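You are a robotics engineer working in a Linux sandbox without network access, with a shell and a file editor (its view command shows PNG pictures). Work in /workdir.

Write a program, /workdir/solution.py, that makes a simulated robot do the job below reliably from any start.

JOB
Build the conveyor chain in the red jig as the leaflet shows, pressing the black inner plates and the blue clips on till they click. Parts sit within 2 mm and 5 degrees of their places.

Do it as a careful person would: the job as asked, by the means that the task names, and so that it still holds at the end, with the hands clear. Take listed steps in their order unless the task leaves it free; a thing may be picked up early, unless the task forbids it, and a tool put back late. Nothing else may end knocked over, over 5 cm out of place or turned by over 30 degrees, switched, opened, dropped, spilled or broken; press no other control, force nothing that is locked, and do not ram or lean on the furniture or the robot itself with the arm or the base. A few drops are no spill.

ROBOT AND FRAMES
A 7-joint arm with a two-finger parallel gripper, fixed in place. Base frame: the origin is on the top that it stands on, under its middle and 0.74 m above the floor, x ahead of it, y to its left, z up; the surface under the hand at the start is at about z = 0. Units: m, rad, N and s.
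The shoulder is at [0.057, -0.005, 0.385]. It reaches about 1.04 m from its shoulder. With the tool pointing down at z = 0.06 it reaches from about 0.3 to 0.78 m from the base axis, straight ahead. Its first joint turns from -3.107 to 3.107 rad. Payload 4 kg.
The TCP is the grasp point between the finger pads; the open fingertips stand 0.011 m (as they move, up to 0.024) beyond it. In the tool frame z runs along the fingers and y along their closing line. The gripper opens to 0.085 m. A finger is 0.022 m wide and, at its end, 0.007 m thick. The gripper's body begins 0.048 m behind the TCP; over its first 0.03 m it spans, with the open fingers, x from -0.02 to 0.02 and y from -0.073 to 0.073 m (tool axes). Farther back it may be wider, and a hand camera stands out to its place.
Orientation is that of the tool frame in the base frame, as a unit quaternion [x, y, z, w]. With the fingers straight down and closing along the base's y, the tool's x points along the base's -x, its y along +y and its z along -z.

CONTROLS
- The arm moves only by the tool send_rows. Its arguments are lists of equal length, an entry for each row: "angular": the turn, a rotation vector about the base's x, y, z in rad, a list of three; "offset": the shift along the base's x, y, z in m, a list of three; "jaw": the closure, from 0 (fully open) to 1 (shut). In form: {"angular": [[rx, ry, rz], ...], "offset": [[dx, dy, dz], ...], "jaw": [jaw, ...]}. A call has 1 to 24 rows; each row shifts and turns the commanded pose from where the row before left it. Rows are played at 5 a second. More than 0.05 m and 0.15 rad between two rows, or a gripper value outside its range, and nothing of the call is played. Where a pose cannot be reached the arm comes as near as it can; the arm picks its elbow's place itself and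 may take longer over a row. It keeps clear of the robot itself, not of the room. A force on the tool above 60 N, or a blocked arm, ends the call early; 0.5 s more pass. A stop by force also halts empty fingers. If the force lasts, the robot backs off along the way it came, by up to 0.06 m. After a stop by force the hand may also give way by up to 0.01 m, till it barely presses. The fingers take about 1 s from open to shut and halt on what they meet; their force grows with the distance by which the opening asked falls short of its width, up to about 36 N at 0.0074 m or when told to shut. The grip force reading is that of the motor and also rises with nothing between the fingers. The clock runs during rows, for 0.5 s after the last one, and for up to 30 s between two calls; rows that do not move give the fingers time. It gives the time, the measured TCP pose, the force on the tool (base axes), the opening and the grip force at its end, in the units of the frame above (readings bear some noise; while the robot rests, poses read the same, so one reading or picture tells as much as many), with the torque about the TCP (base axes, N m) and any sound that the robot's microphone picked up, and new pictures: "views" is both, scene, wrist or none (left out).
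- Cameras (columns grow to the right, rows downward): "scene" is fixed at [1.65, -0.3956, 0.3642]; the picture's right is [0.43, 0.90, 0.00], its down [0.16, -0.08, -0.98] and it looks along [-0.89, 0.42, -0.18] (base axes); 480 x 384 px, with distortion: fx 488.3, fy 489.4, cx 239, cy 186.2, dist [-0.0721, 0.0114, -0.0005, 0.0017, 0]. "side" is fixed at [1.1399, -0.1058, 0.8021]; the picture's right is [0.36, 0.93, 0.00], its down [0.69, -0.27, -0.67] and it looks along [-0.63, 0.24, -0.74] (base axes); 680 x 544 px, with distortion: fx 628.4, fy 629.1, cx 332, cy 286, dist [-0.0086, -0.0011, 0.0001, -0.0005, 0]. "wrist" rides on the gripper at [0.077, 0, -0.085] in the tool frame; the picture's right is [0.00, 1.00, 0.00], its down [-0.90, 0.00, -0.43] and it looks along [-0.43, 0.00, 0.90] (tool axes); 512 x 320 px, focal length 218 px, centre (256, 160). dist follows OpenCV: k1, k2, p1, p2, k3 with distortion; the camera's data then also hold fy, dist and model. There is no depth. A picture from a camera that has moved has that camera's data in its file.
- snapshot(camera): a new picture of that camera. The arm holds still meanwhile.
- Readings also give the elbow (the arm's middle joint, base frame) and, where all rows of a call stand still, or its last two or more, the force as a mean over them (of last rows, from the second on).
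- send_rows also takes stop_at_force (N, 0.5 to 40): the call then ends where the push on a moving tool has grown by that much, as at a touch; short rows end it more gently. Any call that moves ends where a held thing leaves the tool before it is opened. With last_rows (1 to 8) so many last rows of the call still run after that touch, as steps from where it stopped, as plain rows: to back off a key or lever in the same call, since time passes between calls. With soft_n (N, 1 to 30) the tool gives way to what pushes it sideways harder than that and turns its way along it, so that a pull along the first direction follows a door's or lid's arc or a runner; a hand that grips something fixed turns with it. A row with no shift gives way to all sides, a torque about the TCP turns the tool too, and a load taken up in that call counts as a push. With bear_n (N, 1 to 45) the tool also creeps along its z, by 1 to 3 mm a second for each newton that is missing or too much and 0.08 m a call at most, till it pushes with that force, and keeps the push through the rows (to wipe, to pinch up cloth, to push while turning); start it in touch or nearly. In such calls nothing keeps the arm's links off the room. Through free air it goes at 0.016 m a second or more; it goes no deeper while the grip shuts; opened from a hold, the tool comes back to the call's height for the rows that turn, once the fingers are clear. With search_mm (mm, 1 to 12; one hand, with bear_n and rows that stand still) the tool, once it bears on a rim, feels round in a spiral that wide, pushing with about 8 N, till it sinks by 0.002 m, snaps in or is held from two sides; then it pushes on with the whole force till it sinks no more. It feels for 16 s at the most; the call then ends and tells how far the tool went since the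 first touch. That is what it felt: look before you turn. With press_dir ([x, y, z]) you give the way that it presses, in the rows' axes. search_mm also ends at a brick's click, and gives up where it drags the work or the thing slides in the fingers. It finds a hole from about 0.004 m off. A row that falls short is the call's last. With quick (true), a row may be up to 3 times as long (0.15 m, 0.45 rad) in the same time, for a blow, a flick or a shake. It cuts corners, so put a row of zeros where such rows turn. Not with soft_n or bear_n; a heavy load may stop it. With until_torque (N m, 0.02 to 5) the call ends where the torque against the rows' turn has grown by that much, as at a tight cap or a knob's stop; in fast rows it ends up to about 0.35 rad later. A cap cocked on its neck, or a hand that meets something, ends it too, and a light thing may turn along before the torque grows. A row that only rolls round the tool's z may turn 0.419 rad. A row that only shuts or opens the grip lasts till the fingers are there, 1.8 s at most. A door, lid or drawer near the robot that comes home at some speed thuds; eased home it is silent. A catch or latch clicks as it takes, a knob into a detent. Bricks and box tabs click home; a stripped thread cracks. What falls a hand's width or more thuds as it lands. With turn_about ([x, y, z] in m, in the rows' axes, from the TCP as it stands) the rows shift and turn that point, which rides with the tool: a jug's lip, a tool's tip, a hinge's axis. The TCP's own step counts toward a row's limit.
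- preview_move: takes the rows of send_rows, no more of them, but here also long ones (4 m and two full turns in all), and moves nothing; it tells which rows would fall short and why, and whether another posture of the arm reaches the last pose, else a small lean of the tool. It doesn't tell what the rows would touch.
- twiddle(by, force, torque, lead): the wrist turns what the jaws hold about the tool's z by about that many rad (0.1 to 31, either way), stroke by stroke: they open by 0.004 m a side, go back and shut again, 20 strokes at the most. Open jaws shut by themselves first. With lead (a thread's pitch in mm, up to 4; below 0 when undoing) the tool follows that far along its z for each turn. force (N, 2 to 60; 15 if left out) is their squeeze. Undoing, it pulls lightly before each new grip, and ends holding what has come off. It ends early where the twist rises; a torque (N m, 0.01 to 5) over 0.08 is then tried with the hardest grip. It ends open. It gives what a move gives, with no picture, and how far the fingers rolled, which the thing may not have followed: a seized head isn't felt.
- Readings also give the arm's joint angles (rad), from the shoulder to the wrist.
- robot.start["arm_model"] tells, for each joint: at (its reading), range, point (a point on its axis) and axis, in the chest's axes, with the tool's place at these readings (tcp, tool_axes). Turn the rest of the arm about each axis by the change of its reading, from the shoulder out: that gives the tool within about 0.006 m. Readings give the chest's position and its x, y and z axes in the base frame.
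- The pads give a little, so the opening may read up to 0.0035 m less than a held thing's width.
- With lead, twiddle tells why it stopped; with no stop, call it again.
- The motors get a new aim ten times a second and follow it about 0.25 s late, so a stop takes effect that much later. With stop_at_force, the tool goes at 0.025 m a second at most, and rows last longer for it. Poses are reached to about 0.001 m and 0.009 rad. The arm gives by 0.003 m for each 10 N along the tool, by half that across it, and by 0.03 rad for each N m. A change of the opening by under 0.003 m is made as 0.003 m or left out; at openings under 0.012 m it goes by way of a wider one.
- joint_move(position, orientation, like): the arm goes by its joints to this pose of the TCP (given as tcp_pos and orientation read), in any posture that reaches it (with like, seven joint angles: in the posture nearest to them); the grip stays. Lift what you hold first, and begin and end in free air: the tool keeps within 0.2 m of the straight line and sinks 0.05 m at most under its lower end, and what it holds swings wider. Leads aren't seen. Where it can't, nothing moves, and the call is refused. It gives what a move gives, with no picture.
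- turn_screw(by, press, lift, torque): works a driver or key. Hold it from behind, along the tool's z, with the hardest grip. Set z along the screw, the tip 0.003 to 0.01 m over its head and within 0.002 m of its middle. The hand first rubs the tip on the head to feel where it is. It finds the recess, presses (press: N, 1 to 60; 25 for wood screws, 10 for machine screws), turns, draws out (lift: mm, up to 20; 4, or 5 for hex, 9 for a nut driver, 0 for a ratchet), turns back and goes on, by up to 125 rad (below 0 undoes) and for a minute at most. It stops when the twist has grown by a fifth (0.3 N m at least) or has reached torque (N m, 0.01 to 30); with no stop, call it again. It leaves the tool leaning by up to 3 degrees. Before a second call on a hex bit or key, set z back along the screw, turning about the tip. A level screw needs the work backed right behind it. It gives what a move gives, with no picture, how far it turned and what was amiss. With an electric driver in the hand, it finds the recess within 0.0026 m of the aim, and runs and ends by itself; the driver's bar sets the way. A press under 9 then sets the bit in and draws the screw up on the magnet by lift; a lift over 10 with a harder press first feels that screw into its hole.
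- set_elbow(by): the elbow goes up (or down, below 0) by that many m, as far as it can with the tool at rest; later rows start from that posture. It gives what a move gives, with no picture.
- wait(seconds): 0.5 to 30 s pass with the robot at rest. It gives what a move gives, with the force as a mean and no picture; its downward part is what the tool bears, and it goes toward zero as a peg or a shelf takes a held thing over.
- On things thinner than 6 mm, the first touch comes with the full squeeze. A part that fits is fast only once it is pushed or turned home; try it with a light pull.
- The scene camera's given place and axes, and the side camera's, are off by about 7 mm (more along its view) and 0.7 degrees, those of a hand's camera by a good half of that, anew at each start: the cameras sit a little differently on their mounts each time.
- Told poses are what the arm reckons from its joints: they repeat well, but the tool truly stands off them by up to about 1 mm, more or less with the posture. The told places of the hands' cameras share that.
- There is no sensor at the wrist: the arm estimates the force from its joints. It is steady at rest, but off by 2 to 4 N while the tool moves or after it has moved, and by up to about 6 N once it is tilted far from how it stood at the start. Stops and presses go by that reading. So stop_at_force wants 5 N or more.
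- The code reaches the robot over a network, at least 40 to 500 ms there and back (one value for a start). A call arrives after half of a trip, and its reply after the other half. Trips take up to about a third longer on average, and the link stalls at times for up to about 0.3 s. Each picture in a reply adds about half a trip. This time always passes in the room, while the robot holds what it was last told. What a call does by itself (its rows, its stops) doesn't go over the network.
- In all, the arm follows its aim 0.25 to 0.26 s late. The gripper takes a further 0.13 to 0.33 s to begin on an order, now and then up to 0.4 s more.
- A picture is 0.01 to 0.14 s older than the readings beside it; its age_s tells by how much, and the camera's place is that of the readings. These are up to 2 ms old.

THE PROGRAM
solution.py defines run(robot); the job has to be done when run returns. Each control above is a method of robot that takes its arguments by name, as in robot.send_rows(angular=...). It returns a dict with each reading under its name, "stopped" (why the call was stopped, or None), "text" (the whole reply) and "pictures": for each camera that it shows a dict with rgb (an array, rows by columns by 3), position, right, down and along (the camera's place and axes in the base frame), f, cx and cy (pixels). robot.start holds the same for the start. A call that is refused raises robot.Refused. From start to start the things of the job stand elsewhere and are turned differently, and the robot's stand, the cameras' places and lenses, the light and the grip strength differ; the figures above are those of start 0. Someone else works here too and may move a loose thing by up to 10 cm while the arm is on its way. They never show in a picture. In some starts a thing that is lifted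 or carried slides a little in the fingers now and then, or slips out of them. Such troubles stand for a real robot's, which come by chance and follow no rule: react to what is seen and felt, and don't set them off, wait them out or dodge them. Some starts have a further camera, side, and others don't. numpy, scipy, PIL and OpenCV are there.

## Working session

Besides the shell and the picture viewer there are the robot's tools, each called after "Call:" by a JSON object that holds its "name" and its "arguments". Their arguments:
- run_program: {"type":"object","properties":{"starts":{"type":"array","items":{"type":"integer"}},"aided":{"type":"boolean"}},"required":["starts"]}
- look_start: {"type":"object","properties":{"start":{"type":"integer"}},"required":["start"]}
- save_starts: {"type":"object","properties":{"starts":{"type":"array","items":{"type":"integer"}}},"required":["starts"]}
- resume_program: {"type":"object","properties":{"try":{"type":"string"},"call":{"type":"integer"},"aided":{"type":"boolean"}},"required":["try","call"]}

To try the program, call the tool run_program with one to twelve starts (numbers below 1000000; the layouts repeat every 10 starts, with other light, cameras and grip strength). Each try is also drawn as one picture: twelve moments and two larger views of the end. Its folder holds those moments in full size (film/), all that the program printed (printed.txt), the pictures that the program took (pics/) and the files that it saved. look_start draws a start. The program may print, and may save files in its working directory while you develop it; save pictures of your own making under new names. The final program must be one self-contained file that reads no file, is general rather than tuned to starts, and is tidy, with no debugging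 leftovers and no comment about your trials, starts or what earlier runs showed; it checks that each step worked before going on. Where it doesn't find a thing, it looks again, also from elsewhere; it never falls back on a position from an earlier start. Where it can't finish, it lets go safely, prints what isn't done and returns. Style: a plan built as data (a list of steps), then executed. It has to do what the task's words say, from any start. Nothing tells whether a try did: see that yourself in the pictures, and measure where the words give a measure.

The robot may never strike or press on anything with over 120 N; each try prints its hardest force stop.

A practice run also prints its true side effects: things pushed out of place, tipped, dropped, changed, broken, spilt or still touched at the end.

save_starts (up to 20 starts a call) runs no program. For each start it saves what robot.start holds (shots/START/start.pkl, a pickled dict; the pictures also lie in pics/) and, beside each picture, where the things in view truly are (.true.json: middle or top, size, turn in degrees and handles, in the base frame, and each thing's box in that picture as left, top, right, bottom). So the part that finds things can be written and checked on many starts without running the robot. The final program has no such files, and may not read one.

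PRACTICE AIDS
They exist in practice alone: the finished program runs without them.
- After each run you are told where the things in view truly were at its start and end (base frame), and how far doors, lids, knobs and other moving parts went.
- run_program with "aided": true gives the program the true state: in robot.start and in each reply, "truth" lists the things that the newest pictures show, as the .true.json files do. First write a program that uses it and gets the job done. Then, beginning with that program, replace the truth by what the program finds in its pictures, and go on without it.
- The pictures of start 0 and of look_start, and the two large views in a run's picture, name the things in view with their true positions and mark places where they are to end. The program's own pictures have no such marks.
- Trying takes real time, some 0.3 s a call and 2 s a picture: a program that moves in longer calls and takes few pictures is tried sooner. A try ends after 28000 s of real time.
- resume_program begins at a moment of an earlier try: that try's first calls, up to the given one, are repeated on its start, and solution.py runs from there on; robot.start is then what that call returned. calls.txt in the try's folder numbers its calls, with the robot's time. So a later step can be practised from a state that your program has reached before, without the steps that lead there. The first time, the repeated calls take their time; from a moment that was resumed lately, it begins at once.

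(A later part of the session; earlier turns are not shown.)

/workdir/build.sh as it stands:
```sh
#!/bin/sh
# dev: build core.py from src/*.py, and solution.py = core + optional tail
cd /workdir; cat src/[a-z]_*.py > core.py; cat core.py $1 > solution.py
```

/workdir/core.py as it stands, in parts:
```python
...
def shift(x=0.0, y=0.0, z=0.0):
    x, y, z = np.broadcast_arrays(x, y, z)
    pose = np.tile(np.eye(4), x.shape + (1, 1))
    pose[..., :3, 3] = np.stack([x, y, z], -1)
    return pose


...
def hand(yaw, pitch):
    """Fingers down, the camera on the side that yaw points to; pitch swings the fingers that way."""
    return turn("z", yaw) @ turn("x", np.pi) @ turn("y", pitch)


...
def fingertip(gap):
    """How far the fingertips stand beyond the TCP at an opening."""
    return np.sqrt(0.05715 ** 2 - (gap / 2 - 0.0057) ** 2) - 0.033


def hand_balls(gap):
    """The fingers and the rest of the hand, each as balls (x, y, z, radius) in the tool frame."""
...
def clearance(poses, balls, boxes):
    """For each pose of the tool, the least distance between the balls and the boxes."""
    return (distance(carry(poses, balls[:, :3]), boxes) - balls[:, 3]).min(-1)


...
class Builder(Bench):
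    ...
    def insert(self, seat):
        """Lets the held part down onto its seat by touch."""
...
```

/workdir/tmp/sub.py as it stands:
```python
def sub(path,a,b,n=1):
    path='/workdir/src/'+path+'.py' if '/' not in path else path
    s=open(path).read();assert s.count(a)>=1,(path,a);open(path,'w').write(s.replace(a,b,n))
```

```bash
cd /workdir; cat src/f_builder.py
```

```text
# ---------------------------------------------------------------------------- the work

Grasp = namedtuple("Grasp", "cost part grip opening hold direct")     # hold: the tool's pose in the part's frame
PITCHES = np.arange(-1.6, 1.65, 0.1)
TOUCH = 8.0
STROKE = 0.045      # the longest way that a part is dragged between two looks at it


def holds_of(grip):
    """The poses of the tool in a part's frame that make a grip, by yaw and by pitch."""
    yaws = np.arange(0, 2 * np.pi, np.pi / 12) if grip.closing is ANY_WAY else grip.closing + np.array([0, np.pi])
    pad = 0.008
    centre = grip.frame @ shift(z=grip.tips + pad * np.cos(PITCHES) + 0.011 * np.abs(np.sin(PITCHES)))
    return centre @ hand(yaws[:, None], PITCHES) @ shift(z=pad - fingertip(grip.width))


def hover(tool):
    """The pose from which the tool comes down along its own axis."""
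    return tool @ shift(z=0.058 / np.minimum(tool[..., 2, 2], -0.5))


def stood_up(kind, in_hand):
    """For a part's pose in the tool frame: its pose with the hand pitched so that the part is as
    upright as may be, and the tilt that is left."""
    up = in_hand[..., :3, 2]
    least = -0.7 if kind in LOOSE_KINDS else -0.9       # any more, and the camera meets the table
    pitch = np.clip(np.arctan2(up[..., 0], -up[..., 2]), least, 0.9) * (np.abs(up[..., 1]) < 0.7)
    stance = hand(0.0, pitch) @ in_hand
    return stance, np.arccos(np.clip(stance[..., 2, 2], -1, 1))


def is_seated(part, seated):
    miss = part.centre - seated.centre
    askew = part.kind is not ROLLER and abs(wrap(yaw_of(part.pose) - yaw_of(seated.pose), np.pi)) > 0.06
    return part.level and not askew and np.hypot(*miss[:2]) < 0.0025 and abs(miss[2]) < 0.003


class Builder(Bench):
    """The actions that make up the steps of the plan."""

    def __init__(self, robot):
        super().__init__(robot)
        self.grip = None
        self.astray = None      # the place near which the part in work was lost
        self.misses = []        # poses of the tool that failed to get it
        self.dragged = False    # whether the last attempt at it was a drag

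    def note(self, tag, **values):
        pass

    # ------------------------------------------------------------------------ taking a part

    def seats(self, kind, along):
        """The poses, all alike, that a part may have in its place in the jig."""
        yaws = np.arange(0, 2 * np.pi, np.pi / 12 if kind is ROLLER else np.pi)
        return self.jig @ flat(along, 0, yaws, kind.seat)

    def work_cost(self, tools, gap):
        """What it costs to work at these poses of the tool, over the jig."""
        body = hand_balls(gap)[1]
        room = clearance(tools, body, STAND + self.walls)
        free = (room > 0.012) & (clearance(tools, body, self.solids()) > 0.003)
        return postures(tools)[1] + np.where(free, 3 * ramp(room, 0.08, 0.012), np.inf)

    def grip_cost(self, part, grip, opening, tools):
        """Poses of the tool that make a grip on a part, raised clear of what is below; and their costs."""
        fingers, body = hand_balls(opening)
        fingers = np.r_[fingers, hand_balls(grip.width)[0][::4]]
        frame = part.pose @ grip.frame
        solids = [box for box in self.solids(but=part) if box.distance(part.centre) < 0.35]
        solids += [post for post in part.boxes[1:] if post.distance(place_of(frame)) > 0.03]
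        near = [box for box in solids if box.distance(part.centre) < 0.15]
        for _ in range(2):
            tools = shift(z=np.maximum(-clearance(tools, fingers, near + [TABLE]), 0)) @ tools
        above = hover(tools)
        track = np.stack([tools, (2 * tools + above) / 3, (tools + 2 * above) / 3, above, shift(z=0.012) @ tools])
        beside = [box for box in near if box.top > part.balls[:, 2].min()] + STAND
        room = np.minimum(clearance(track, fingers, beside), clearance(track, body, solids + [TABLE]) - 0.006).min(0)
        x, z = grid(np.linspace(-grip.span, grip.span, 7), np.linspace(0, grip.top, 9))
        face = carry(inv(tools) @ frame, np.c_[x, 0 * x, z])
        bite = np.where(np.abs(face[..., 0]) < 0.0095, fingertip(grip.width) - face[..., 2], -1.0).max(-1)
        cost = grip.cost + postures(tools)[1] + postures(above)[1] / 2 + 3 * np.arccos(-0.999 * tools[:, 2, 2]) ** 2
        cost += 5 * ramp(room, 0.012, 0.002) + 20 * ramp(room, 0.002, 0.0) + 8 * ramp(bite, 0.004, 0.0015)
        cost += 30 * (bite < 0.003) * (np.abs(tools[:, :3, 0] @ frame[:3, 2]) < 0.15)   # blunt tips ride over it
        cost += 0.1 * np.abs(heading(tools) - heading(self.arm.aim))
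        for miss in self.misses:
            cost += 15 * (np.abs(tools[:, :3, 1] @ miss[:3, 1]) * (tools[:, :3, 2] @ miss[:3, 2]) > 0.96)
        return tools, np.where((room > -0.0005) & (bite > 0.0015), cost, np.inf)

    def plan_grasp(self, part, along):
        """The best way to take a part: if possible so that it can go straight into the jig, and
        else so that it can be stood upright."""
        grasps = [Grasp(np.inf, part, None, OPEN, None, False)]
        for grip, (slack, risk) in product(part.kind.grips, ((0.018, 0.0), (0.008, 5.0))):
            holds, opening = holds_of(grip), min(grip.width + slack, OPEN)
            yaws, pitches = np.nonzero((part.pose @ holds)[..., 2, 2] < -0.55)
            if not len(yaws):
                continue
            tools, cost = self.grip_cost(part, grip, opening, part.pose @ holds[yaws, pitches])
            seating = self.work_cost(self.seats(part.kind, along)[:, None] @ holds[0], grip.width).min(0)
            seating = (seating + 4 * ramp(PITCHES, -0.35, -0.65))[pitches]
            direct = np.isfinite(seating) & (np.abs(PITCHES[pitches] - 0.05) < 0.7)
            direct &= part.level and grip.frame is UPRIGHT
            tilt = stood_up(part.kind, inv(tools) @ part.pose)[1]
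            detour = 8 + 10 * ramp(tilt, 0.2, 0.8) if part.kind in LOOSE_KINDS else 25 + 30 * ramp(tilt, 0.2, 2.0)
            cost += np.where(direct, seating, detour)
            best = cost.argmin()
            grasps.append(Grasp(cost[best] + risk, part, grip, opening, inv(part.pose) @ tools[best], direct[best]))
        return min(grasps, key=lambda grasp: grasp.cost)

    def look_again(self, part):
        """The part as it shows from above its place; None if it is not there."""
        view, kind = self.look(), part.kind
        self.parts.remove(part)
        near = [new for new in self.take_stock(view, kind) if apart(new.pose, part.pose) < 0.02]
        new, score = appraise(view, kind, part.pose, (0.002, 0.002, 0.001, 0, 0, 0.06))
        if not near and score > 0.4:
            near.append(new)
            self.parts.append(new)
        for new in near:
            twist = yaw_of(new.pose) - yaw_of(part.pose)
            left = 0.0 if kind is ROLLER else wrap(twist, np.pi)
            if new.kind is kind and apart(new.pose, part.pose) < 0.006 and abs(left) < 0.2:
                new.pose = new.pose @ turn("z", left - twist)
                return new
        return None

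    def ways_out(self, part, beside):
        """Strokes that start a part on its way into the open, and their costs."""
        directions, lengths = circle(1.0, count=36)[:, :2].T, np.arange(0.0, 0.097, 0.004)
        ways = shift(*np.multiply.outer(directions, lengths))
        strokes = shift(*np.multiply.outer(directions, np.minimum(1.2 * lengths, STROKE)))
        points = carry(ways @ part.pose, part.kind.skin[0][1][:, :3])
        fingers = carry(ways, part.centre + at_height(circle(0.011, count=8), part.kind.high / 2 + 0.009))
        met = (distance(np.concatenate([points, fingers], -2), beside) < 0.002).sum(-1)
        middles, on_board = points.mean(-2), self.on_board(points).mean(-1)
        room = np.where(on_board > 0.8, distance(middles, beside), distance(middles, beside + [self.board_box(0.1)]))
        cost = 15 * ramp(room, 0.045, 0.02) + 5 * (0 < on_board) * (on_board < 0.8) + 40 * lengths
        cost += 8 * np.cumsum(np.diff(met, prepend=met[:, :1]) > 0, axis=1) + 20 * self.jig_box().distance(middles)
        cost += 20 * on_board[0, 0] * ramp(apart(strokes @ self.board, self.board_home), 0.05, 0.07)
        return strokes[:, 4::4].reshape(-1, 4, 4), cost[:, 4::4].ravel()

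    def footholds(self, part, beside):
        """The best poses in which the shut fingers can bear on a part, and their costs."""
        kind = part.kind
        yaws, pitches, x, y = grid(np.arange(12) * np.pi / 6, np.linspace(-0.6, 0.6, 5), (-0.3, 0, 0.3), (-0.45, 0, 0.45))
        places = place_of(part.pose @ shift(x * kind.long, y * kind.wide, kind.high / 2))
        tools = shift(*places.T) @ hand(yaws, pitches) @ shift(z=-fingertip(0.0))
        room = clearance(shift(z=0.004) @ tools, hand_balls(0.0)[0], beside)
        cost = self.work_cost(tools, 0.0) + 20 * pitches ** 2 + 5 * np.hypot(x, y) + 25 * ramp(room, 0.005, -0.002)
        best = np.argsort(cost)[:60]
        return tools[best], cost[best]

    def drag(self, part):
        """Bears on a part that the fingers can't get round, and draws it toward the open."""
        arm = self.arm
        self.parts.remove(part)
        self.astray, self.misses, self.dragged = part.centre, [], True
        beside = [box for box in self.solids() if box.top > part.balls[:, 2].min()]
        (strokes, way_cost), (tools, tool_cost) = self.ways_out(part, beside), self.footholds(part, beside)
        cost = way_cost[:, None] + tool_cost + self.work_cost(strokes[:, None] @ tools, 0.0)
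        best = self.go(shift(z=CARRY_HEIGHT) @ tools, cost.min(0))
        stroke = strokes[cost[:, best].argmin()]
        arm.set_fingers(0.0)
        arm.feel(shift(z=-0.006) @ tools[best], TOUCH)
        if clearance(arm.pose, hand_balls(0.0)[0], [TABLE]) < part.box.top + 0.004:     # not on something else
            lightly = part.level and self.on_board(part.centre)     # or else the loose board comes along
            self.astray = part.centre + 0.7 * place_of(stroke)
            arm.bear(np.concatenate([[arm.aim] * 6, line(arm.aim, stroke @ arm.aim, 0.003)]), 4.0 if lightly else TOUCH)
        self.withdraw()

    def approach(self, kind, along):
        """Brings the open fingers over a part (the fallen one, if there is one); gives the grasp."""
        seat, last_place = self.jig @ shift(along), None
        for _ in range(6):
            self.unwind()
            self.search(kind, last_place)
            choice = [self.fallen] if self.fallen in self.stock(kind) else self.stock(kind)
            grasp = min((self.plan_grasp(part, along) for part in choice),
                        key=lambda grasp: grasp.cost + 8 * apart(grasp.part.pose, seat))
            part, last_place = grasp.part, grasp.part.centre
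            leans = kind in BOARD_KINDS and 0.15 < abs(part.pose[2, 2]) < LEVEL and part.centre[2] < RAIL_TOP
            awkward = leans and not self.dragged or len(self.misses) > 1 or np.isinf(grasp.cost)
            if awkward and not self.on_rail(part):
                self.drag(part)
                raise Failure(f"the {kind.name} had to be drawn into the open first")
            if np.isinf(grasp.cost):
                self.parts.remove(part)
                self.astray = part.centre
                raise Failure(f"the {kind.name} lies where the fingers cannot take it")
            self.arm.opening = grasp.opening
            self.misses.append(part.pose @ grasp.hold)      # counts as such until it has held
            self.go_to(hover(self.misses[-1]))
            if part is self.fallen or not part.level:
                return grasp
            part = self.look_again(part)
            others = [box for other in self.parts if other is not part for box in other.boxes] + STAND
            if part and clearance(part.pose @ grasp.hold, hand_balls(self.arm.gap)[0], others) > -0.001:
                return grasp._replace(part=part)
            self.misses.pop()
        raise Failure(f"the {kind.name} is not where it was seen")

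    def pick(self, kind, along):
        """Takes a part and lifts it. Tells whether it is held so that it can go into the jig."""
        arm = self.arm
        _, part, self.grip, _, hold, direct = self.approach(kind, along)
        tool = part.pose @ hold
        self.parts.remove(part)
        self.astray, self.dragged = part.centre, False
        arm.move(tool @ shift(z=-0.045), rest=2)
        lies_flat = kind in BOARD_KINDS and part.centre[2] < BOARD_TOP + 0.003      # go on to the ground
        if arm.feel(shift(z=-0.006 * lies_flat) @ tool, TOUCH) and arm.pose[2, 3] > tool[2, 3] + 0.003:
            raise Failure(f"the fingers met something over the {kind.name}")
        growth = fingertip(self.grip.width) - fingertip(arm.gap)        # of the fingers as they close
        back = max(growth - 0.001, 0.0) * lies_flat
        in_hand = shift(z=back) @ inv(arm.pose) @ part.pose
        arm.set_fingers(self.grip.width - 0.009, back)
        if abs(arm.gap + 0.0002 - self.grip.width) > 0.0013:
            raise Failure(f"the fingers did not close on the {kind.name}")
        if self.on_rail(part):
            self.taken.append(part)
        in_hand[1, 3] = inv(hold)[1, 3]
        self.held, self.astray, self.misses = Part(kind, in_hand), None, []
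        self.lift(max(CARRY_HEIGHT + 0.002 - part.balls[:, 2].min(), 0.025))
        return direct

    def lift(self, height, backward=False):
        """Rises a little, then on straight up or back along the tool's axis: as asked, if there is room."""
        arm = self.arm
        clear = shift(z=0.012) @ arm.aim
        ends = np.array([shift(z=height) @ arm.aim, clear @ shift(z=(height - 0.012) / clear[2, 2])])
        ends = ends[::-1] if backward else ends
        room = clearance(ends, np.concatenate(hand_balls(arm.gap)), STAND + self.walls)
        end = ends[0 if room[0] > min(room[1], 0.012) else 1]
        arm.follow(np.concatenate([line(arm.aim, clear, 0.004), line(clear, end, 0.015)]))

    def withdraw(self, backward=False):
        """Rises until the fingers are above all that stands on the table."""
        self.lift(max(CARRY_HEIGHT + 0.025 - self.arm.aim[2, 3], 0.04), backward)

    def slipped(self):
        return abs(self.arm.gap - self.grip.width) > 0.0025

    def check_grip(self):
        if self.slipped():
            raise Failure(f"the {self.held.kind.name} has slipped out of the fingers")

    # ------------------------------------------------------------------------ setting a part down

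    def let_go(self, backward=False):
        self.arm.set_fingers(self.arm.gap + 0.009)
        self.held = None
        self.withdraw(backward)

    def put_aside(self):
        """Stands the held part on a free spot beside the jig, where it is easy to take again. If the
        hand can't turn it wholly upright, the part is left to tip the rest of the way."""
        arm, held = self.arm, self.held
        stance, tilt = stood_up(held.kind, held.pose)
        middle, lowest = Part(held.kind, stance).centre, carry(stance, held.kind.edges[:, :3])[:, 2].min()
        along, across, yaw = grid(np.arange(-0.2, 0.21, 0.04), (-0.14, -0.11, -0.085, 0.085, 0.11, 0.14),
                                  np.arange(0, 2 * np.pi, np.pi / 4))
        places = self.jig @ flat(along, across, yaw) @ turn("z", -yaw_of(stance)) @ shift(*-middle[:2], -lowest) @ stance
        tools = places @ inv(held.pose)
        space = np.array([(x, 0, 0.01, 0.015 + 0.02 * tilt) for x in (-0.04, 0, 0.04)])
        room = np.minimum(clearance(tools, np.concatenate(hand_balls(arm.gap + 0.009)), self.solids()),
                          clearance(places, space, self.solids()))
        regrasp = postures(self.jig @ flat(along, across, yaw) @ hand(LENGTHWISE * np.array([[1], [-1]]), 0.0))[1].min(0)
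        cost = postures(tools)[1] + regrasp + 4 * ramp(room, 0.04, 0.01) + 3 * apart(tools, arm.aim)
        index = self.go(shift(z=CARRY_HEIGHT) @ tools, np.where(room > 0.008, cost, np.inf))
        self.check_grip()
        arm.feel(shift(z=-0.008) @ tools[index], TOUCH)
        self.check_grip()
        part = settled(held.kind, places[index])
        self.astray = part.centre
        self.let_go(backward=tilt > 1)       # it tips toward the hand
        return part

    def sight_held(self, view):
        """Measures the part in the fingers, where it may also have slid or swung."""
        held, spread = self.held, (0.0015, 0.0015, 0.0006, 0.015, 0.015, 0.02)
        view.screen([], margin=0.002)
        view.colours["white"] = view.colours["grey"]        # as it looks in the hand's shadow
        drop, along, swing, twist = grid(np.arange(0, 0.013, 0.003), (0, -0.005, 0.005), (0, -0.12, 0.12),
                                         (0, -0.075, 0.075) if self.grip.closing == LENGTHWISE else 0)
        poses = shift(z=-drop) @ view.tool @ shift(along) @ turn("y", swing) @ held.pose @ turn("z", twist)
        parts, scores = zip(*[appraise(view, held.kind, pose, spread) for pose in poses])
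        chance = np.where(drop, 0.8, 1) * np.where(along, 0.75, 1) * np.where(swing, 0.85, 1) * np.where(twist, 0.85, 1)
        chance[1:] *= np.exp(-(apart(np.array([part.pose for part in parts]), poses)[1:] / 0.004) ** 2)
        best = np.argmax(scores * chance)
        self.note("inhand", view=view, prior=view.tool @ held.pose, pose=parts[best].pose, kind=held.kind.name, best=best, score=scores[best], first=scores[0])
        if scores[best] < 0.3:
            raise Failure(f"the {held.kind.name} cannot be made out in the fingers")
        held.pose = inv(view.tool) @ parts[best].pose
        return parts[best]

    def take_aim(self, along):
        """Holds the part beside its place and measures it and the jig in one picture. Gives its seat."""
        held = self.held
        seats = self.seats(held.kind, along)
        x, y = grid((-0.04, 0.0, 0.04), (-0.065, 0.065))
        aside = carry(turn("z", yaw_of(self.jig)), np.c_[x, y, np.full(len(x), CARRY_HEIGHT - held.kind.seat)])
        tools = seats @ inv(held.pose)
        poses = shift(*aside.T) @ tools[:, None]
        eyes, centres = carry(poses, LENS[None])[..., 0, :], place_of(poses @ held.pose)
        behind = eyes + (centres - eyes) * eyes[..., 2:] / (eyes - centres)[..., 2:]
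        clutter = distance(behind, self.solids())
        far_side = y * place_of(inv(self.jig) @ self.arm.aim)[1] < 0
        cost = self.work_cost(tools, self.arm.gap) + 0.3 * np.abs(heading(tools) - heading(self.arm.aim))
        cost = (cost[:, None] + self.work_cost(poses, self.arm.gap) + 2 * ramp(clutter, 0.04, 0.0)
                + 20 * tools[:, :3, 0] @ aside.T + 3 * far_side)
        index = self.go(poses.reshape(-1, 4, 4), cost.ravel()) // len(aside)
        view = self.look()
        self.check_grip()
        part = self.sight_held(view)
        view.screen(self.screens + [part.box, self.jig_box(half_width=0.0125)])
        jig, _ = fit_edges([view], JIG_EDGES, self.jig, (0.0005, 0.0005, 0.0005, 0, 0, 0.002), (1.5, 1, 1))
        return jig @ inv(self.jig) @ seats[index]

    def insert(self, seat):
        """Lets the held part down onto its seat by touch."""
        arm, kind = self.arm, self.held.kind
        tool = seat @ inv(self.held.pose)

        def height():
            self.check_grip()
            return arm.pose[2, 3] - tool[2, 3]

        over = shift(z=CARRY_HEIGHT - kind.seat) @ tool
        arm.follow(np.concatenate([line(arm.aim, over, 0.02), line(over, shift(z=0.058 - kind.seat) @ tool)]), rest=2)
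        for force in (TOUCH, 1.5 * TOUCH):
            if height() > 0.0015:
                arm.feel(shift(z=-0.004) @ tool, force)
                self.note("touch" if force == TOUCH else "touch2", miss=offset(inv(seat) @ arm.pose @ self.held.pose))
        if height() > kind.play:
            arm.bear(np.array([arm.aim] * 2), TOUCH, search_mm=3)
            self.note("search", miss=offset(inv(seat) @ arm.pose @ self.held.pose), text=arm.reply["text"].split("\n")[-1][:200])
        if height() > kind.play + 0.0005:
            raise Failure(f"the {kind.name} does not go down onto its seat")

    def in_place(self, view, seated):
        """Whether a picture shows a part on its seat."""
        part, score = appraise(view, seated.kind, seated.pose, (0.001, 0.001, 0.001, 0, 0, 0.02))
        self.note("placed", view=view, d=offset(inv(seated.pose) @ part.pose), score=score, ok=score > 0.38 and is_seated(part, seated), pins=seated.kind is not PIN_LINK or pins_upright(view, seated.pose))
        return (score > 0.38 and is_seated(part, seated)
                and (seated.kind is not PIN_LINK or pins_upright(view, seated.pose)))

    # ------------------------------------------------------------------------ the steps

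    def fetch(self, seated, along):
        """Gets a part into the fingers so that it fits the jig. One that went astray is looked for
        first; tells False if that is found on its seat after all."""
        kind = seated.kind
        for _ in range(5):
            if self.astray is not None:
                fallen, self.astray = self.track_down(kind, [self.astray], rocked(seated.pose)), None
                if fallen and is_seated(fallen, seated):
                    return False
                self.parts += filter(None, [fallen])
            self.arm.snaps = 0
            if self.held is not None or self.pick(kind, along):
                return True
            part = self.put_aside()
            if part.level:
                self.parts, self.astray = self.parts + [part], None
        raise Failure(f"the {kind.name} cannot be held so that it fits the jig")

    def fit(self, kind, along):
        """Puts a part in its place in the jig, unless that is done."""
        seated = Part(kind, self.seats(kind, along)[0])
        if any(part.kind is kind and is_seated(part, seated) for part in self.placed):
            return
        if self.fetch(seated, along):
            self.insert(self.take_aim(along))
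            self.astray = seated.centre
            self.let_go()
            if not self.in_place(self.look(), seated):
                raise Failure(f"the {kind.name} is not seen in its place")
            self.astray = None
        self.placed.append(seated)

    def turn_over(self, part, along):
        """Lays a plate aside, takes it again with the hand leaning far, and tips it onto its other face."""
        for side in (UPRIGHT, upturned(part.kind.high)):
            self.fallen = Part(part.kind, part.pose @ side)
            self.parts.append(self.fallen)
            self.pick(part.kind, along)
            part = self.put_aside()

    def press(self, kind, along):
        """Snaps a plate home. One that won't snap may have fallen and been put on the wrong way up."""
        self.fit(kind, along)
        if not self.snap(kind, along):
            self.turn_over(self.placed.pop(), along)
            raise Failure(f"the {kind.name} did not snap, and has been turned over")

    def snap(self, kind, along):
        """Presses on the middle of a plate with the shut fingers, ever harder. Tells whether it has snapped."""
        arm = self.arm
        self.unwind()
        yaws = np.arange(0, 2 * np.pi, np.pi / 4)
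        tools = self.jig @ shift(along, 0, kind.seat + kind.high + fingertip(0.0)) @ hand(yaws, 0.0)
        cost = self.work_cost(tools, 0.0) + np.linalg.norm(tools[:, :3, 0] - arm.aim[:3, 0], axis=1)
        tool = tools[self.go(shift(z=CARRY_HEIGHT - kind.seat) @ tools, cost)]
        arm.set_fingers(0.0)
        arm.feel(shift(z=-0.005) @ tool, TOUCH)
        self.note("press touch", miss=offset(inv(tool) @ arm.pose))
        for _ in range(14):
            snapped = arm.snaps > 0
            arm.send(np.array([shift(z=-0.0035 if arm.push < 42 else -0.0015) @ arm.aim] * 2))
            if arm.reply.get("heard"): self.note("press", force=arm.reply["ft_force"], miss=offset(inv(tool) @ arm.pose)[:3], heard=arm.reply.get("heard"))
            if snapped or arm.reply["stopped"] or arm.push > 50 or arm.pose[2, 3] < tool[2, 3] - 0.005:
                break
        self.withdraw()
        return arm.snaps > 0

    def recover(self, keep_hold):
        """Gets the hand back into free air after a failure, and notes where a part was lost."""
        arm = self.arm
        if self.held is not None and self.slipped():
            self.astray, self.held = place_of(arm.pose @ self.held.pose) * (1, 1, 0), None
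        if self.held is None and arm.gap > max(arm.opening, 0.0) + 0.002:
            arm.set_fingers(arm.gap + 0.009)
        if arm.aim[2, 3] < CARRY_HEIGHT + 0.015:
            with suppress(Failure):
                self.withdraw()
        if self.jig is not None:
            self.unwind()
        if self.held is not None and not keep_hold:
            self.put_aside()
        if self.held is None:
            arm.opening = OPEN


# ---------------------------------------------------------------------------- the plan

Step = namedtuple("Step", "text action arguments")


def steps(kind, places, *actions):
    return [Step(f"{action.__name__} the {kind.name} at {place:+d} mm", action, (kind, place / 1000))
            for place in places for action in actions]


PLAN = [
    Step("survey the bench", Builder.survey, ()),
    *steps(PIN_LINK, (-50, 50), Builder.fit),
    *steps(BUSH_LINK, (-100, 0, 100), Builder.fit),
    *steps(ROLLER, (-125, -75, -25, 25, 75, 125), Builder.fit),
    *steps(INNER_PLATE, (-100, 0, 100), Builder.fit, Builder.press),
    *steps(OUTER_PLATE, (-50, 50), Builder.fit),
    *steps(CLIP, (-50, 50), Builder.fit, Builder.press),
]
ATTEMPTS = 12


def carry_out(builder, step):
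    """Does a step, if need be in several attempts. Tells whether it is done."""
    for attempt in range(1, ATTEMPTS + 1):
        try:
            step.action(builder, *step.arguments)
            return True
        except Failure as failure:
            print(f"{step.text}, attempt {attempt}: {failure}")
            with suppress(Failure):
                builder.recover(keep_hold=attempt % 2 == 1)
    return False


def run(robot):
    builder = Builder(robot)
    for number, step in enumerate(PLAN):
        if not carry_out(builder, step):
            print("Not done: " + "; ".join(step.text for step in PLAN[number:]))
            with suppress(Failure):
                builder.recover(keep_hold=False)
            break
    with suppress(Failure):
        builder.go_to(raised(builder.arm.aim, 0.2))
```

```bash
cd /workdir; cat tmp/sub.py; cat tail_juggle.py; cat tmp/js.sh; cat tail_dev.py
```

```text
def sub(path,a,b,n=1):
    path='/workdir/src/'+path+'.py' if '/' not in path else path
    s=open(path).read();assert s.count(a)>=1,(path,a);open(path,'w').write(s.replace(a,b,n))


# ---- dev tail: drops parts again and again, and gets them back
__import__('sys').path.insert(0,'/workdir')
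import devlog,time
_rng=np.random.default_rng(int(time.time()*1000)%2**31)
def _get(b,kind,along):
    b.fetch(Part(kind,b.seats(kind,along)[0]),along)
    if b.origin is None: b.origin=place_of(b.arm.aim@b.held.pose)*(1,1,0)
    b.go_to(raised(b.arm.aim,0.09));b.check_grip()
def _drop(b,kind,along):
    a=b.arm;r=_rng.random();c=place_of(a.aim@b.held.pose)
    for _ in range(20):
        if kind in BOARD_KINDS:
            way=b.beside_jig(_rng.uniform(-.1,.1))-b.origin;way/=np.linalg.norm(way);p=b.origin+way*(0 if r<.35 else _rng.uniform(0,.17))+np.r_[_rng.normal(size=2)*.004,0]
        elif r<.35: p=c+np.r_[_rng.normal(size=2)*.02,0]
        else: p=b.beside_jig(_rng.uniform(-.19,.19),_rng.uniform(-.07,.07))
        goal=shift(p[0]-c[0],p[1]-c[1],CARRY_HEIGHT+.002-(a.aim@b.held.pose)[2,3])@a.aim
        goal=shift(*place_of(goal))@turn('z',_rng.normal()*.25)@shift(*-place_of(goal))@goal
        if b.room(goal[None])[0]>.012 and np.isfinite(postures(goal)[1]) and b.route(a.aim,goal) is not None: break
    else: goal=a.aim
    b.go_to(goal);b.check_grip();th=_rng.uniform(0,7);way=shift(*np.multiply((np.cos(th),np.sin(th)),_rng.choice([0,.01,.02])))
    poses=np.array([np.linalg.matrix_power(way,k)@goal for k in (0,1,2,3)]);rows=a.rows(poses);rows['jaw']=[float(ramp(a.gap+.012,OPEN,0))]*4
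    a.reply=a.robot.send_rows(**rows);a.aim=poses[-1];a.set_fingers(a.gap+.006);a.set_fingers(0);b.recover(True)
def run(robot):
    b=Builder(robot)
    if not carry_out(b,PLAN[0]): return
    kinds=list(KINDS);_rng.shuffle(kinds)
    b.hidden=[]
    for kind in kinds:
        b.origin=None
        for n in range(CYCLES):
            if not carry_out(b,Step('get %s %d'%(kind.name,n),_get,(kind,.05))): b.recover(False);b.astray=None;b.misses=[];print('LOST');break
            try:
                if n<CYCLES-1: carry_out(b,Step('drop',lambda b,*a:b.held and _drop(b,*a),(kind,.05)))
                else: part=b.put_aside();b.parts.append(part);b.astray=None
            except Failure: b.recover(False)
KINDS=BOARD_KINDS;CYCLES=3
run=devlog.instrument(globals())
for d in "$@"; do echo == $d; grep -E "##|Error|Traceback" $d/trace.txt | sed -E 's/; the commanded.*//;s/^ *([0-9]+) +[0-9]+ +## /\1 /;s/, attempt /#/;s/the [a-z ]* had to be drawn into the open first/DRAG/;s/ plate//g;s/stopped in row [0-9]*: //;s/the fingers //;s/ (on|over) the.*//;s/get //' | cut -c1-70 | awk '{printf "%s | ", $0} END{print ""}'; done


# ---- dev tail
__import__('sys').path.insert(0,'/workdir')
import devlog
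run=devlog.instrument(globals())
```

```bash
cd /workdir; python - <<'E'
import sys; sys.path.insert(0,'tmp')
from sub import sub
sub('f_builder','''        tools = shift(*places.T) @ hand(yaws, pitches) @ shift(z=-fingertip(0.0))
''','''        corner = 0.009 * np.sign(pitches.round(2))      # leaning fingers touch with their lower corner
        tools = shift(*places.T) @ hand(yaws, pitches) @ shift(corner, 0, -fingertip(0.0))
''')
E
./build.sh tail_juggle.py; python -c "
import core as c, numpy as np
for p in (-.6,-.3,0,.3,.6):
    t=c.hand(0.,p)@c.shift(0.009*np.sign(p),0,-c.fingertip(0.))
    print(p,c.clearance(c.shift(z=.01)@t,c.hand_balls(0.)[0],[c.TABLE])-.01)
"
```

```text
-0.6 0.0004306274064287529
-0.3 0.00041238636982511394
0 1.214306433183765e-17
0.3 0.00041238636982511394
0.6 0.0004306274064287529
```

Call:
{"name": "run_program", "arguments": {"starts": [87,63,66,70,9,21], "aided": true}}

```text
start 87: the program ran to its end; ended at 1400 s after 523 calls; force stops 0; side effects: none; picture: runs/038_start87/film.png
truly, at the start (base frame, m): pin link middle [0.759, 0.258, 0.02], turned 46.0 degrees; outer plate middle [0.148, 0.244, 0.02], turned -19.0 degrees; pin link middle [0.847, 0.387, 0.02], turned 58.0 degrees; outer plate middle [0.184, 0.348, 0.02], turned -19.0 degrees; bush link middle [0.628, 0.313, 0.012], turned -176.0 degrees; bush link middle [0.729, 0.067, 0.012], turned -72.0 degrees; bush link middle [0.524, 0.035, 0.012], turned -103.0 degrees; nylon roller middle [0.445, 0.348, 0.008], turned 123.0 degrees; nylon roller middle [0.533, 0.444, 0.008], turned 51.0 degrees; nylon roller middle [0.533, 0.311, 0.008], turned -139.0 degrees; nylon roller middle [0.355, 0.125, 0.008], turned 12.0 degrees; nylon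 roller middle [0.668, 0.435, 0.008], turned -20.0 degrees; nylon roller middle [0.539, 0.136, 0.008], turned 120.0 degrees; push-on clip middle [0.166, 0.296, 0.019], turned -19.0 degrees; push-on clip middle [0.203, 0.4, 0.019], turned -19.0 degrees; inner plate middle [0.248, 0.209, 0.02], turned -19.0 degrees
truly, at the end (base frame, m): 
real time 1084 s, calls 545

start 63: the program ran to its end; ended at 2134 s after 1048 calls; force stops 0; side effects: none; picture: runs/038_start63/film.png
truly, at the start (base frame, m): pin link middle [0.59, 0.324, 0.02], turned -102.0 degrees; outer plate middle [0.025, 0.25, 0.02], turned -13.0 degrees; pin link middle [0.675, 0.146, 0.02], turned -94.0 degrees; outer plate middle [0.05, 0.357, 0.02], turned -13.0 degrees; bush link middle [0.747, 0.046, 0.012], turned -28.0 degrees; bush link middle [0.413, 0.355, 0.012], turned -149.0 degrees; bush link middle [0.751, 0.137, 0.012], turned 144.0 degrees; nylon roller middle [0.324, 0.304, 0.008], turned -5.0 degrees; nylon roller middle [0.434, 0.289, 0.008], turned -68.0 degrees; nylon roller middle [0.258, 0.039, 0.008], turned -105.0 degrees; nylon roller middle [0.504, 0.304, 0.008], turned -144.0 degrees; nylon roller middle [0.698, 0.264, 0.008], turned -26.0 degrees; nylon roller middle [0.794, 0.255, 0.008], turned -5.0 degrees; push-on clip middle [0.038, 0.303, 0.019], turned -13.0 degrees; push-on clip middle [0.063, 0.41, 0.019], turned -13.0 degrees; inner plate middle [0.128, 0.225, 0.02], turned -13.0 degrees
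truly, at the end (base frame, m): pin link middle [0.59, 0.324, 0.02], turned -102.0 degrees; outer plate middle [0.007, 0.247, 0.02], turned -5.0 degrees; pin link middle [0.675, 0.146, 0.02], turned -94.0 degrees; outer plate middle [0.053, 0.328, 0.01], turned 15.0 degrees; bush link middle [0.747, 0.046, 0.012], turned -28.0 degrees; bush link middle [0.413, 0.355, 0.012], turned -149.0 degrees; bush link middle [0.751, 0.137, 0.012], turned 144.0 degrees; nylon roller middle [0.324, 0.304, 0.008], turned -5.0 degrees; nylon roller middle [0.434, 0.289, 0.008], turned -68.0 degrees; nylon roller middle [0.258, 0.039, 0.008], turned -105.0 degrees; nylon roller middle [0.504, 0.304, 0.008], turned -144.0 degrees; nylon roller middle [0.698, 0.264, 0.008], turned -26.0 degrees; nylon roller middle [0.794, 0.255, 0.008], turned -5.0 degrees; push-on clip middle [0.01, 0.302, 0.019], turned -7.0 degrees; push-on clip middle [0.282, 0.375, 0.001], turned -179.0 degrees; inner plate middle [0.113, 0.238, 0.02], turned -5.0 degrees
real time 1744 s, calls 1077

start 66: the program ran to its end; ended at 1223 s after 533 calls; force stops 0; side effects: none; picture: runs/038_start66/film.png
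truly, at the start (base frame, m): pin link middle [0.765, 0.096, 0.02], turned -52.0 degrees; outer plate middle [0.172, 0.202, 0.02], turned 11.0 degrees; pin link middle [0.83, 0.222, 0.02], turned -5.0 degrees; outer plate middle [0.152, 0.31, 0.02], turned 11.0 degrees; bush link middle [0.76, 0.43, 0.012], turned -88.0 degrees; bush link middle [0.503, 0.334, 0.012], turned -170.0 degrees; bush link middle [0.623, 0.061, 0.012], turned 84.0 degrees; nylon roller middle [0.494, 0.068, 0.008], turned -113.0 degrees; nylon roller middle [0.71, 0.178, 0.008], turned 58.0 degrees; nylon roller middle [0.379, 0.337, 0.008], turned -149.0 degrees; nylon roller middle [0.416, 0.08, 0.008], turned -8.0 degrees; nylon roller middle [0.546, 0.268, 0.008], turned 0.0 degrees; nylon roller middle [0.619, 0.373, 0.008], turned 117.0 degrees; push-on clip middle [0.162, 0.256, 0.019], turned 11.0 degrees; push-on clip middle [0.141, 0.364, 0.019], turned 11.0 degrees; inner plate middle [0.277, 0.222, 0.02], turned 11.0 degrees
truly, at the end (base frame, m): pin link middle [0.765, 0.096, 0.02], turned -52.0 degrees; outer plate middle [0.174, 0.2, 0.02], turned 11.0 degrees; pin link middle [0.83, 0.222, 0.02], turned -5.0 degrees; outer plate middle [0.7, 0.044, 0.002], turned 90.0 degrees; bush link middle [0.76, 0.43, 0.012], turned -88.0 degrees; bush link middle [0.503, 0.334, 0.012], turned -170.0 degrees; bush link middle [0.623, 0.061, 0.012], turned 84.0 degrees; nylon roller middle [0.494, 0.068, 0.008], turned -113.0 degrees; nylon roller middle [0.71, 0.178, 0.008], turned 58.0 degrees; nylon roller middle [0.379, 0.337, 0.008], turned -149.0 degrees; nylon roller middle [0.416, 0.08, 0.008], turned -8.0 degrees; nylon roller middle [0.546, 0.268, 0.008], turned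 0.0 degrees; nylon roller middle [0.619, 0.373, 0.008], turned 117.0 degrees; push-on clip middle [0.163, 0.254, 0.019], turned 11.0 degrees; push-on clip middle [0.421, 0.27, 0.001], turned -1.0 degrees; inner plate middle [0.7, 0.295, 0.002], turned -46.0 degrees
real time 930 s, calls 550

start 70: the program ran to its end; ended at 906 s after 355 calls; force stops 0; side effects: none; picture: runs/038_start70/film.png
truly, at the start (base frame, m): pin link middle [0.414, 0.047, 0.02], turned 176.0 degrees; outer plate middle [0.166, 0.126, 0.02], turned -1.0 degrees; pin link middle [0.715, 0.018, 0.02], turned -107.0 degrees; outer plate middle [0.169, 0.236, 0.02], turned -1.0 degrees; bush link middle [0.747, 0.313, 0.012], turned 0.0 degrees; bush link middle [0.787, 0.109, 0.012], turned 100.0 degrees; bush link middle [0.886, 0.21, 0.012], turned 41.0 degrees; nylon roller middle [0.395, 0.27, 0.008], turned -117.0 degrees; nylon roller middle [0.346, 0.341, 0.008], turned -15.0 degrees; nylon roller middle [0.642, 0.228, 0.008], turned -166.0 degrees; nylon roller middle [0.723, 0.249, 0.008], turned -95.0 degrees; nylon roller middle [0.549, 0.299, 0.008], turned 109.0 degrees; nylon roller middle [0.589, 0.372, 0.008], turned -138.0 degrees; push-on clip middle [0.168, 0.181, 0.019], turned -1.0 degrees; push-on clip middle [0.17, 0.291, 0.019], turned -1.0 degrees; inner plate middle [0.272, 0.124, 0.02], turned -1.0 degrees
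truly, at the end (base frame, m): pin link middle [0.414, 0.047, 0.02], turned 176.0 degrees; outer plate middle [0.166, 0.126, 0.02], turned -2.0 degrees; pin link middle [0.715, 0.018, 0.02], turned -107.0 degrees; outer plate middle [0.461, 0.296, 0.002], turned -45.0 degrees; bush link middle [0.747, 0.313, 0.012], turned 0.0 degrees; bush link middle [0.787, 0.109, 0.012], turned 100.0 degrees; bush link middle [0.886, 0.21, 0.012], turned 41.0 degrees; nylon roller middle [0.345, 0.251, 0.008], turned -17.0 degrees; nylon roller middle [0.346, 0.341, 0.008], turned -15.0 degrees; nylon roller middle [0.642, 0.228, 0.008], turned -166.0 degrees; nylon roller middle [0.723, 0.249, 0.008], turned -95.0 degrees; nylon roller middle [0.549, 0.299, 0.008], turned 109.0 degrees; nylon roller middle [0.589, 0.372, 0.008], turned -138.0 degrees; push-on clip middle [0.168, 0.181, 0.019], turned -2.0 degrees; push-on clip middle [0.58, 0.074, 0.001], turned 179.0 degrees; inner plate middle [0.272, 0.123, 0.02], turned -2.0 degrees
real time 706 s, calls 369

start 9: the program ran to its end; ended at 1427 s after 615 calls; force stops 0; side effects: none; picture: runs/038_start9/film.png
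truly, at the start (base frame, m): pin link middle [0.8, 0.035, 0.02], turned 112.0 degrees; outer plate middle [0.171, 0.226, 0.02], turned 8.0 degrees; pin link middle [0.713, 0.174, 0.02], turned 40.0 degrees; outer plate middle [0.156, 0.335, 0.02], turned 8.0 degrees; bush link middle [0.481, 0.066, 0.012], turned 164.0 degrees; bush link middle [0.588, 0.364, 0.012], turned -170.0 degrees; bush link middle [0.765, 0.271, 0.012], turned 117.0 degrees; nylon roller middle [0.561, 0.166, 0.008], turned -32.0 degrees; nylon roller middle [0.408, 0.076, 0.008], turned -154.0 degrees; nylon roller middle [0.502, 0.158, 0.008], turned 149.0 degrees; nylon roller middle [0.84, 0.18, 0.008], turned -143.0 degrees; nylon roller middle [0.447, 0.122, 0.008], turned 61.0 degrees; nylon roller middle [0.614, 0.436, 0.008], turned 78.0 degrees; push-on clip middle [0.163, 0.28, 0.019], turned 8.0 degrees; push-on clip middle [0.148, 0.389, 0.019], turned 8.0 degrees; inner plate middle [0.276, 0.24, 0.02], turned 8.0 degrees
truly, at the end (base frame, m): pin link middle [0.8, 0.035, 0.02], turned 112.0 degrees; outer plate middle [0.17, 0.226, 0.02], turned 8.0 degrees; pin link middle [0.713, 0.174, 0.02], turned 40.0 degrees; outer plate middle [0.421, 0.375, 0.002], turned -45.0 degrees; bush link middle [0.481, 0.066, 0.012], turned 164.0 degrees; bush link middle [0.588, 0.364, 0.012], turned -170.0 degrees; bush link middle [0.765, 0.271, 0.012], turned 117.0 degrees; nylon roller middle [0.561, 0.166, 0.008], turned -32.0 degrees; nylon roller middle [0.408, 0.076, 0.008], turned -154.0 degrees; nylon roller middle [0.502, 0.158, 0.008], turned 149.0 degrees; nylon roller middle [0.84, 0.18, 0.008], turned -143.0 degrees; nylon roller middle [0.447, 0.122, 0.008],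 turned 61.0 degrees; nylon roller middle [0.614, 0.436, 0.008], turned 78.0 degrees; push-on clip middle [0.162, 0.28, 0.019], turned 8.0 degrees; push-on clip middle [0.149, 0.381, 0.017], turned 14.0 degrees; inner plate middle [0.62, 0.094, 0.002], turned 0.0 degrees
real time 1095 s, calls 639

start 21: the program ran to its end; ended at 1367 s after 459 calls; force stops 0; side effects: none; picture: runs/038_start21/film.png
truly, at the start (base frame, m): pin link middle [0.127, -0.264, 0.02], turned -176.0 degrees; outer plate middle [0.842, -0.129, 0.02], turned -174.0 degrees; pin link middle [0.417, -0.313, 0.02], turned -168.0 degrees; outer plate middle [0.853, -0.238, 0.02], turned -174.0 degrees; bush link middle [0.2, -0.247, 0.012], turned -82.0 degrees; bush link middle [0.479, -0.077, 0.012], turned 81.0 degrees; bush link middle [0.265, -0.245, 0.012], turned 123.0 degrees; nylon roller middle [0.627, -0.052, 0.008], turned 38.0 degrees; nylon roller middle [0.242, -0.161, 0.008], turned 127.0 degrees; nylon roller middle [0.567, -0.342, 0.008], turned 33.0 degrees; nylon roller middle [0.386, -0.076, 0.008], turned 100.0 degrees; nylon roller middle [0.352, 0.017, 0.008], turned 55.0 degrees; nylon roller middle [0.577, -0.093, 0.008], turned -155.0 degrees; push-on clip middle [0.847, -0.183, 0.019], turned -174.0 degrees; push-on clip middle [0.858, -0.293, 0.019], turned -174.0 degrees; inner plate middle [0.736, -0.139, 0.02], turned -174.0 degrees
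truly, at the end (base frame, m): pin link middle [0.127, -0.264, 0.02], turned -176.0 degrees; outer plate middle [0.843, -0.129, 0.02], turned -174.0 degrees; pin link middle [0.417, -0.313, 0.02], turned -168.0 degrees; outer plate middle [0.7, -0.045, 0.002], turned 135.0 degrees; bush link middle [0.2, -0.247, 0.012], turned -82.0 degrees; bush link middle [0.479, -0.077, 0.012], turned 81.0 degrees; bush link middle [0.265, -0.245, 0.012], turned 123.0 degrees; nylon roller middle [0.627, -0.052, 0.008], turned 38.0 degrees; nylon roller middle [0.242, -0.161, 0.008], turned 127.0 degrees; nylon roller middle [0.567, -0.342, 0.008], turned 33.0 degrees; nylon roller middle [0.386, -0.076, 0.008], turned 100.0 degrees; nylon roller middle [0.352, 0.017, 0.008], turned 55.0 degrees; nylon roller middle [0.577, -0.093, 0.008], turned -155.0 degrees; push-on clip middle [0.301, -0.325, 0.001], turned -135.0 degrees; push-on clip middle [0.737, -0.167, 0.009], turned -176.0 degrees; inner plate middle [0.62, -0.294, 0.002], turned -90.0 degrees
real time 1165 s, calls 482
```

```bash
cd /workdir; sh tmp/js.sh runs/038_*; cat tmp/dv.py tmp/sf.py
```

```text
== runs/038_start21
93 clip 2#1: DRAG | 108 clip 2#2: DRAG | 123 clip 2#3: DRAG | 136 clip 2#4: DRAG | 153 clip 2#5: DRAG | 167 clip 2#6: DRAG | 181 clip 2#7: DRAG | 198 clip 2#8: DRAG | 212 clip 2#9: DRAG | 226 clip 2#10: DRAG | 239 clip 2#11: DRAG | 256 clip 2#12: DRAG | 256 LOST | 280 inner 1#1: DRAG | 398 outer 2#1: DRAG | 427 outer 2#2: DRAG | 
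== runs/038_start63
102 inner 2#1: DRAG | 192 clip 1#1: DRAG | 309 clip 2#1: DRAG | 341 clip 2#2: DRAG | 378 clip 2#3: DRAG | 412 clip 2#4: DRAG | 445 clip 2#5: DRAG | 476 clip 2#6: DRAG | 510 clip 2#7: DRAG | 654 outer 2#1: DRAG | 694 outer 2#2: DRAG | 728 outer 2#3: DRAG | 766 outer 2#4: DRAG | 801 outer 2#5: DRAG | 837 outer 2#6: DRAG | 871 outer 2#7: DRAG | 907 outer 2#8: DRAG | 942 outer 2#9: DRAG | 978 outer 2#10: DRAG | 1012 outer 2#11: DRAG | 1048 outer 2#12: DRAG | 1048 LOST | 
== runs/038_start66
69 inner 2#1: DRAG | 140 clip 1#1: DRAG | 173 clip 1#2: did not close | 204 clip 1#3: DRAG | 270 clip 2#1: DRAG | 314 clip 2#2: did not close | 353 clip 2#3: DRAG | 389 clip 2#4: did not close | 476 outer 1#1: DRAG | 
== runs/038_start70
62 clip 1#1: DRAG | 79 clip 1#2: DRAG | 147 clip 2#1: did not close | 179 clip 2#2: DRAG | 337 inner 2#1: DRAG | 
== runs/038_start87
82 outer 1#1: the held thing left the tool | 303 clip 2#1: DRAG | 319 clip 2#2: met something | 343 clip 2#3: met something | 367 clip 2#4: DRAG | 382 clip 2#5: met something | 404 clip 2#6: met something | 427 clip 2#7: DRAG | 441 clip 2#8: met something | 463 clip 2#9: met something | 485 clip 2#10: DRAG | 499 clip 2#11: met something | 522 clip 2#12: met something | 523 LOST | 
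== runs/038_start9
95 outer 2#1: DRAG | 154 inner 1#1: DRAG | 170 inner 1#2: did not close | 188 inner 1#3: met something | 214 inner 1#4: DRAG | 252 inner 2#1: DRAG | 316 clip 1#1: the clip lies where cannot take it | 342 clip 1#2: the clip lies where cannot take it | 368 clip 1#3: the clip lies where cannot take it | 395 clip 1#4: the clip lies where cannot take it | 422 clip 1#5: the clip lies where cannot take it | 449 clip 1#6: the clip lies where cannot take it | 487 clip 1#7: the clip lies where cannot take it | 508 clip 1#8: the clip lies where cannot take it | 534 clip 1#9: the clip lies where cannot take it | 561 clip 1#10: the clip lies where cannot take it | 588 clip 1#11: the clip lies where cannot take it | 615 clip 1#12: the clip lies where cannot take it | 615 LOST | 
"usage: dv.py RUN:call ... : first view of a 'fallen' note with the fit and the following drag (cyan)"
import sys;sys.path.insert(0,'/workdir')
from dev import *
ims=[];RR={}
for a in sys.argv[1:]:
    d,c=a.split(':');R=RR[d]=RR.get(d) or Run('runs/'+d);n=[n for n in R.notes if n['call']>=int(c) and n['tag']=='fallen'][0];c=n['call'];K=KIND[n['kind']];P=Part(K,n['pose'])
    V=[R.view(i) for i in [p for p in R.pics if p<=int(c)][-4:]]
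    v=min(V,key=lambda v:np.hypot(*(v.eye-P.centre)[:2])/v.eye[2]+10*(not v.sees(P.centre[None])[0]))
    im=bgr(v,3);dots(v,im,P.pose,K.edges[::2],(255,0,255),3,1)
    j=next((i for i in range(c,min(c+25,len(R.calls))) if 'bear_n' in R.calls[i]['kw']),None)
    if j:
        pts=np.array([place_of(R.state(i)@shift(z=fingertip(0))) for i in (j-1,j,j+1)]);dots(v,im,np.eye(4),pts,(255,255,0),3,4)
        T=R.state(j-1)@shift(z=fingertip(0));dots(v,im,T,at_height(rectangle(.011,.007,step=.002),0),(0,255,0),3,1)
    c0=np.int32(3*v.pixels(carry(inv(v.pose),P.centre[None]))[0]);x,y=np.clip(c0-225,0,(1536-450,960-450));ims.append(label(im[y:y+450,x:x+450].copy(),'%s:%d'%(d[4:],c)))
mont(ims,'tmp/a.png',3,1)
"usage: sf.py RUN:call ... : the last 4 views of a 'fallen' note with the fitted pose (magenta) and the true centre (red)"
import sys;sys.path.insert(0,'/workdir')
from dev import *
ims=[];RR={}
for a in sys.argv[1:]:
    d,c=a.split(':');R=RR[d]=RR.get(d) or Run('runs/'+d);n=[n for n in R.notes if n['call']==int(c) and n['tag']=='fallen'][0];K=KIND[n['kind']];P=Part(K,n['pose'] if n['pose'] is not None else shift(*n['place']));tt=[]
    V=[R.view(i) for i in [p for p in R.pics if p<=int(c)][-4:]]
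    for v in V:
        im=bgr(v,3);dots(v,im,P.pose,K.edges,(255,0,255),3,1)
        T=sorted([t for t in v.truth if NAME.get(t['name']) is K],key=lambda t:np.linalg.norm(t['centre']-P.centre))[:1]
        for t in T: dots(v,im,np.eye(4),np.array([t['centre']]),(0,0,255),3,3);tt.append((t['centre'],t.get('tilt')))
        c0=np.int32(3*v.pixels(carry(inv(v.pose),P.centre[None]))[0]);x,y=np.clip(c0-170,0,(1536-340,960-340));ims.append(label(im[y:y+340,x:x+340].copy(),'%s:%d'%(d[4:],v.call)))
    ims+=[ims[0]*0]*(-len(ims)%4);print(a,'fit',P.centre,'true',tt[:1],tt[-1:])
mont(ims,'tmp/a.png',4,1)
```

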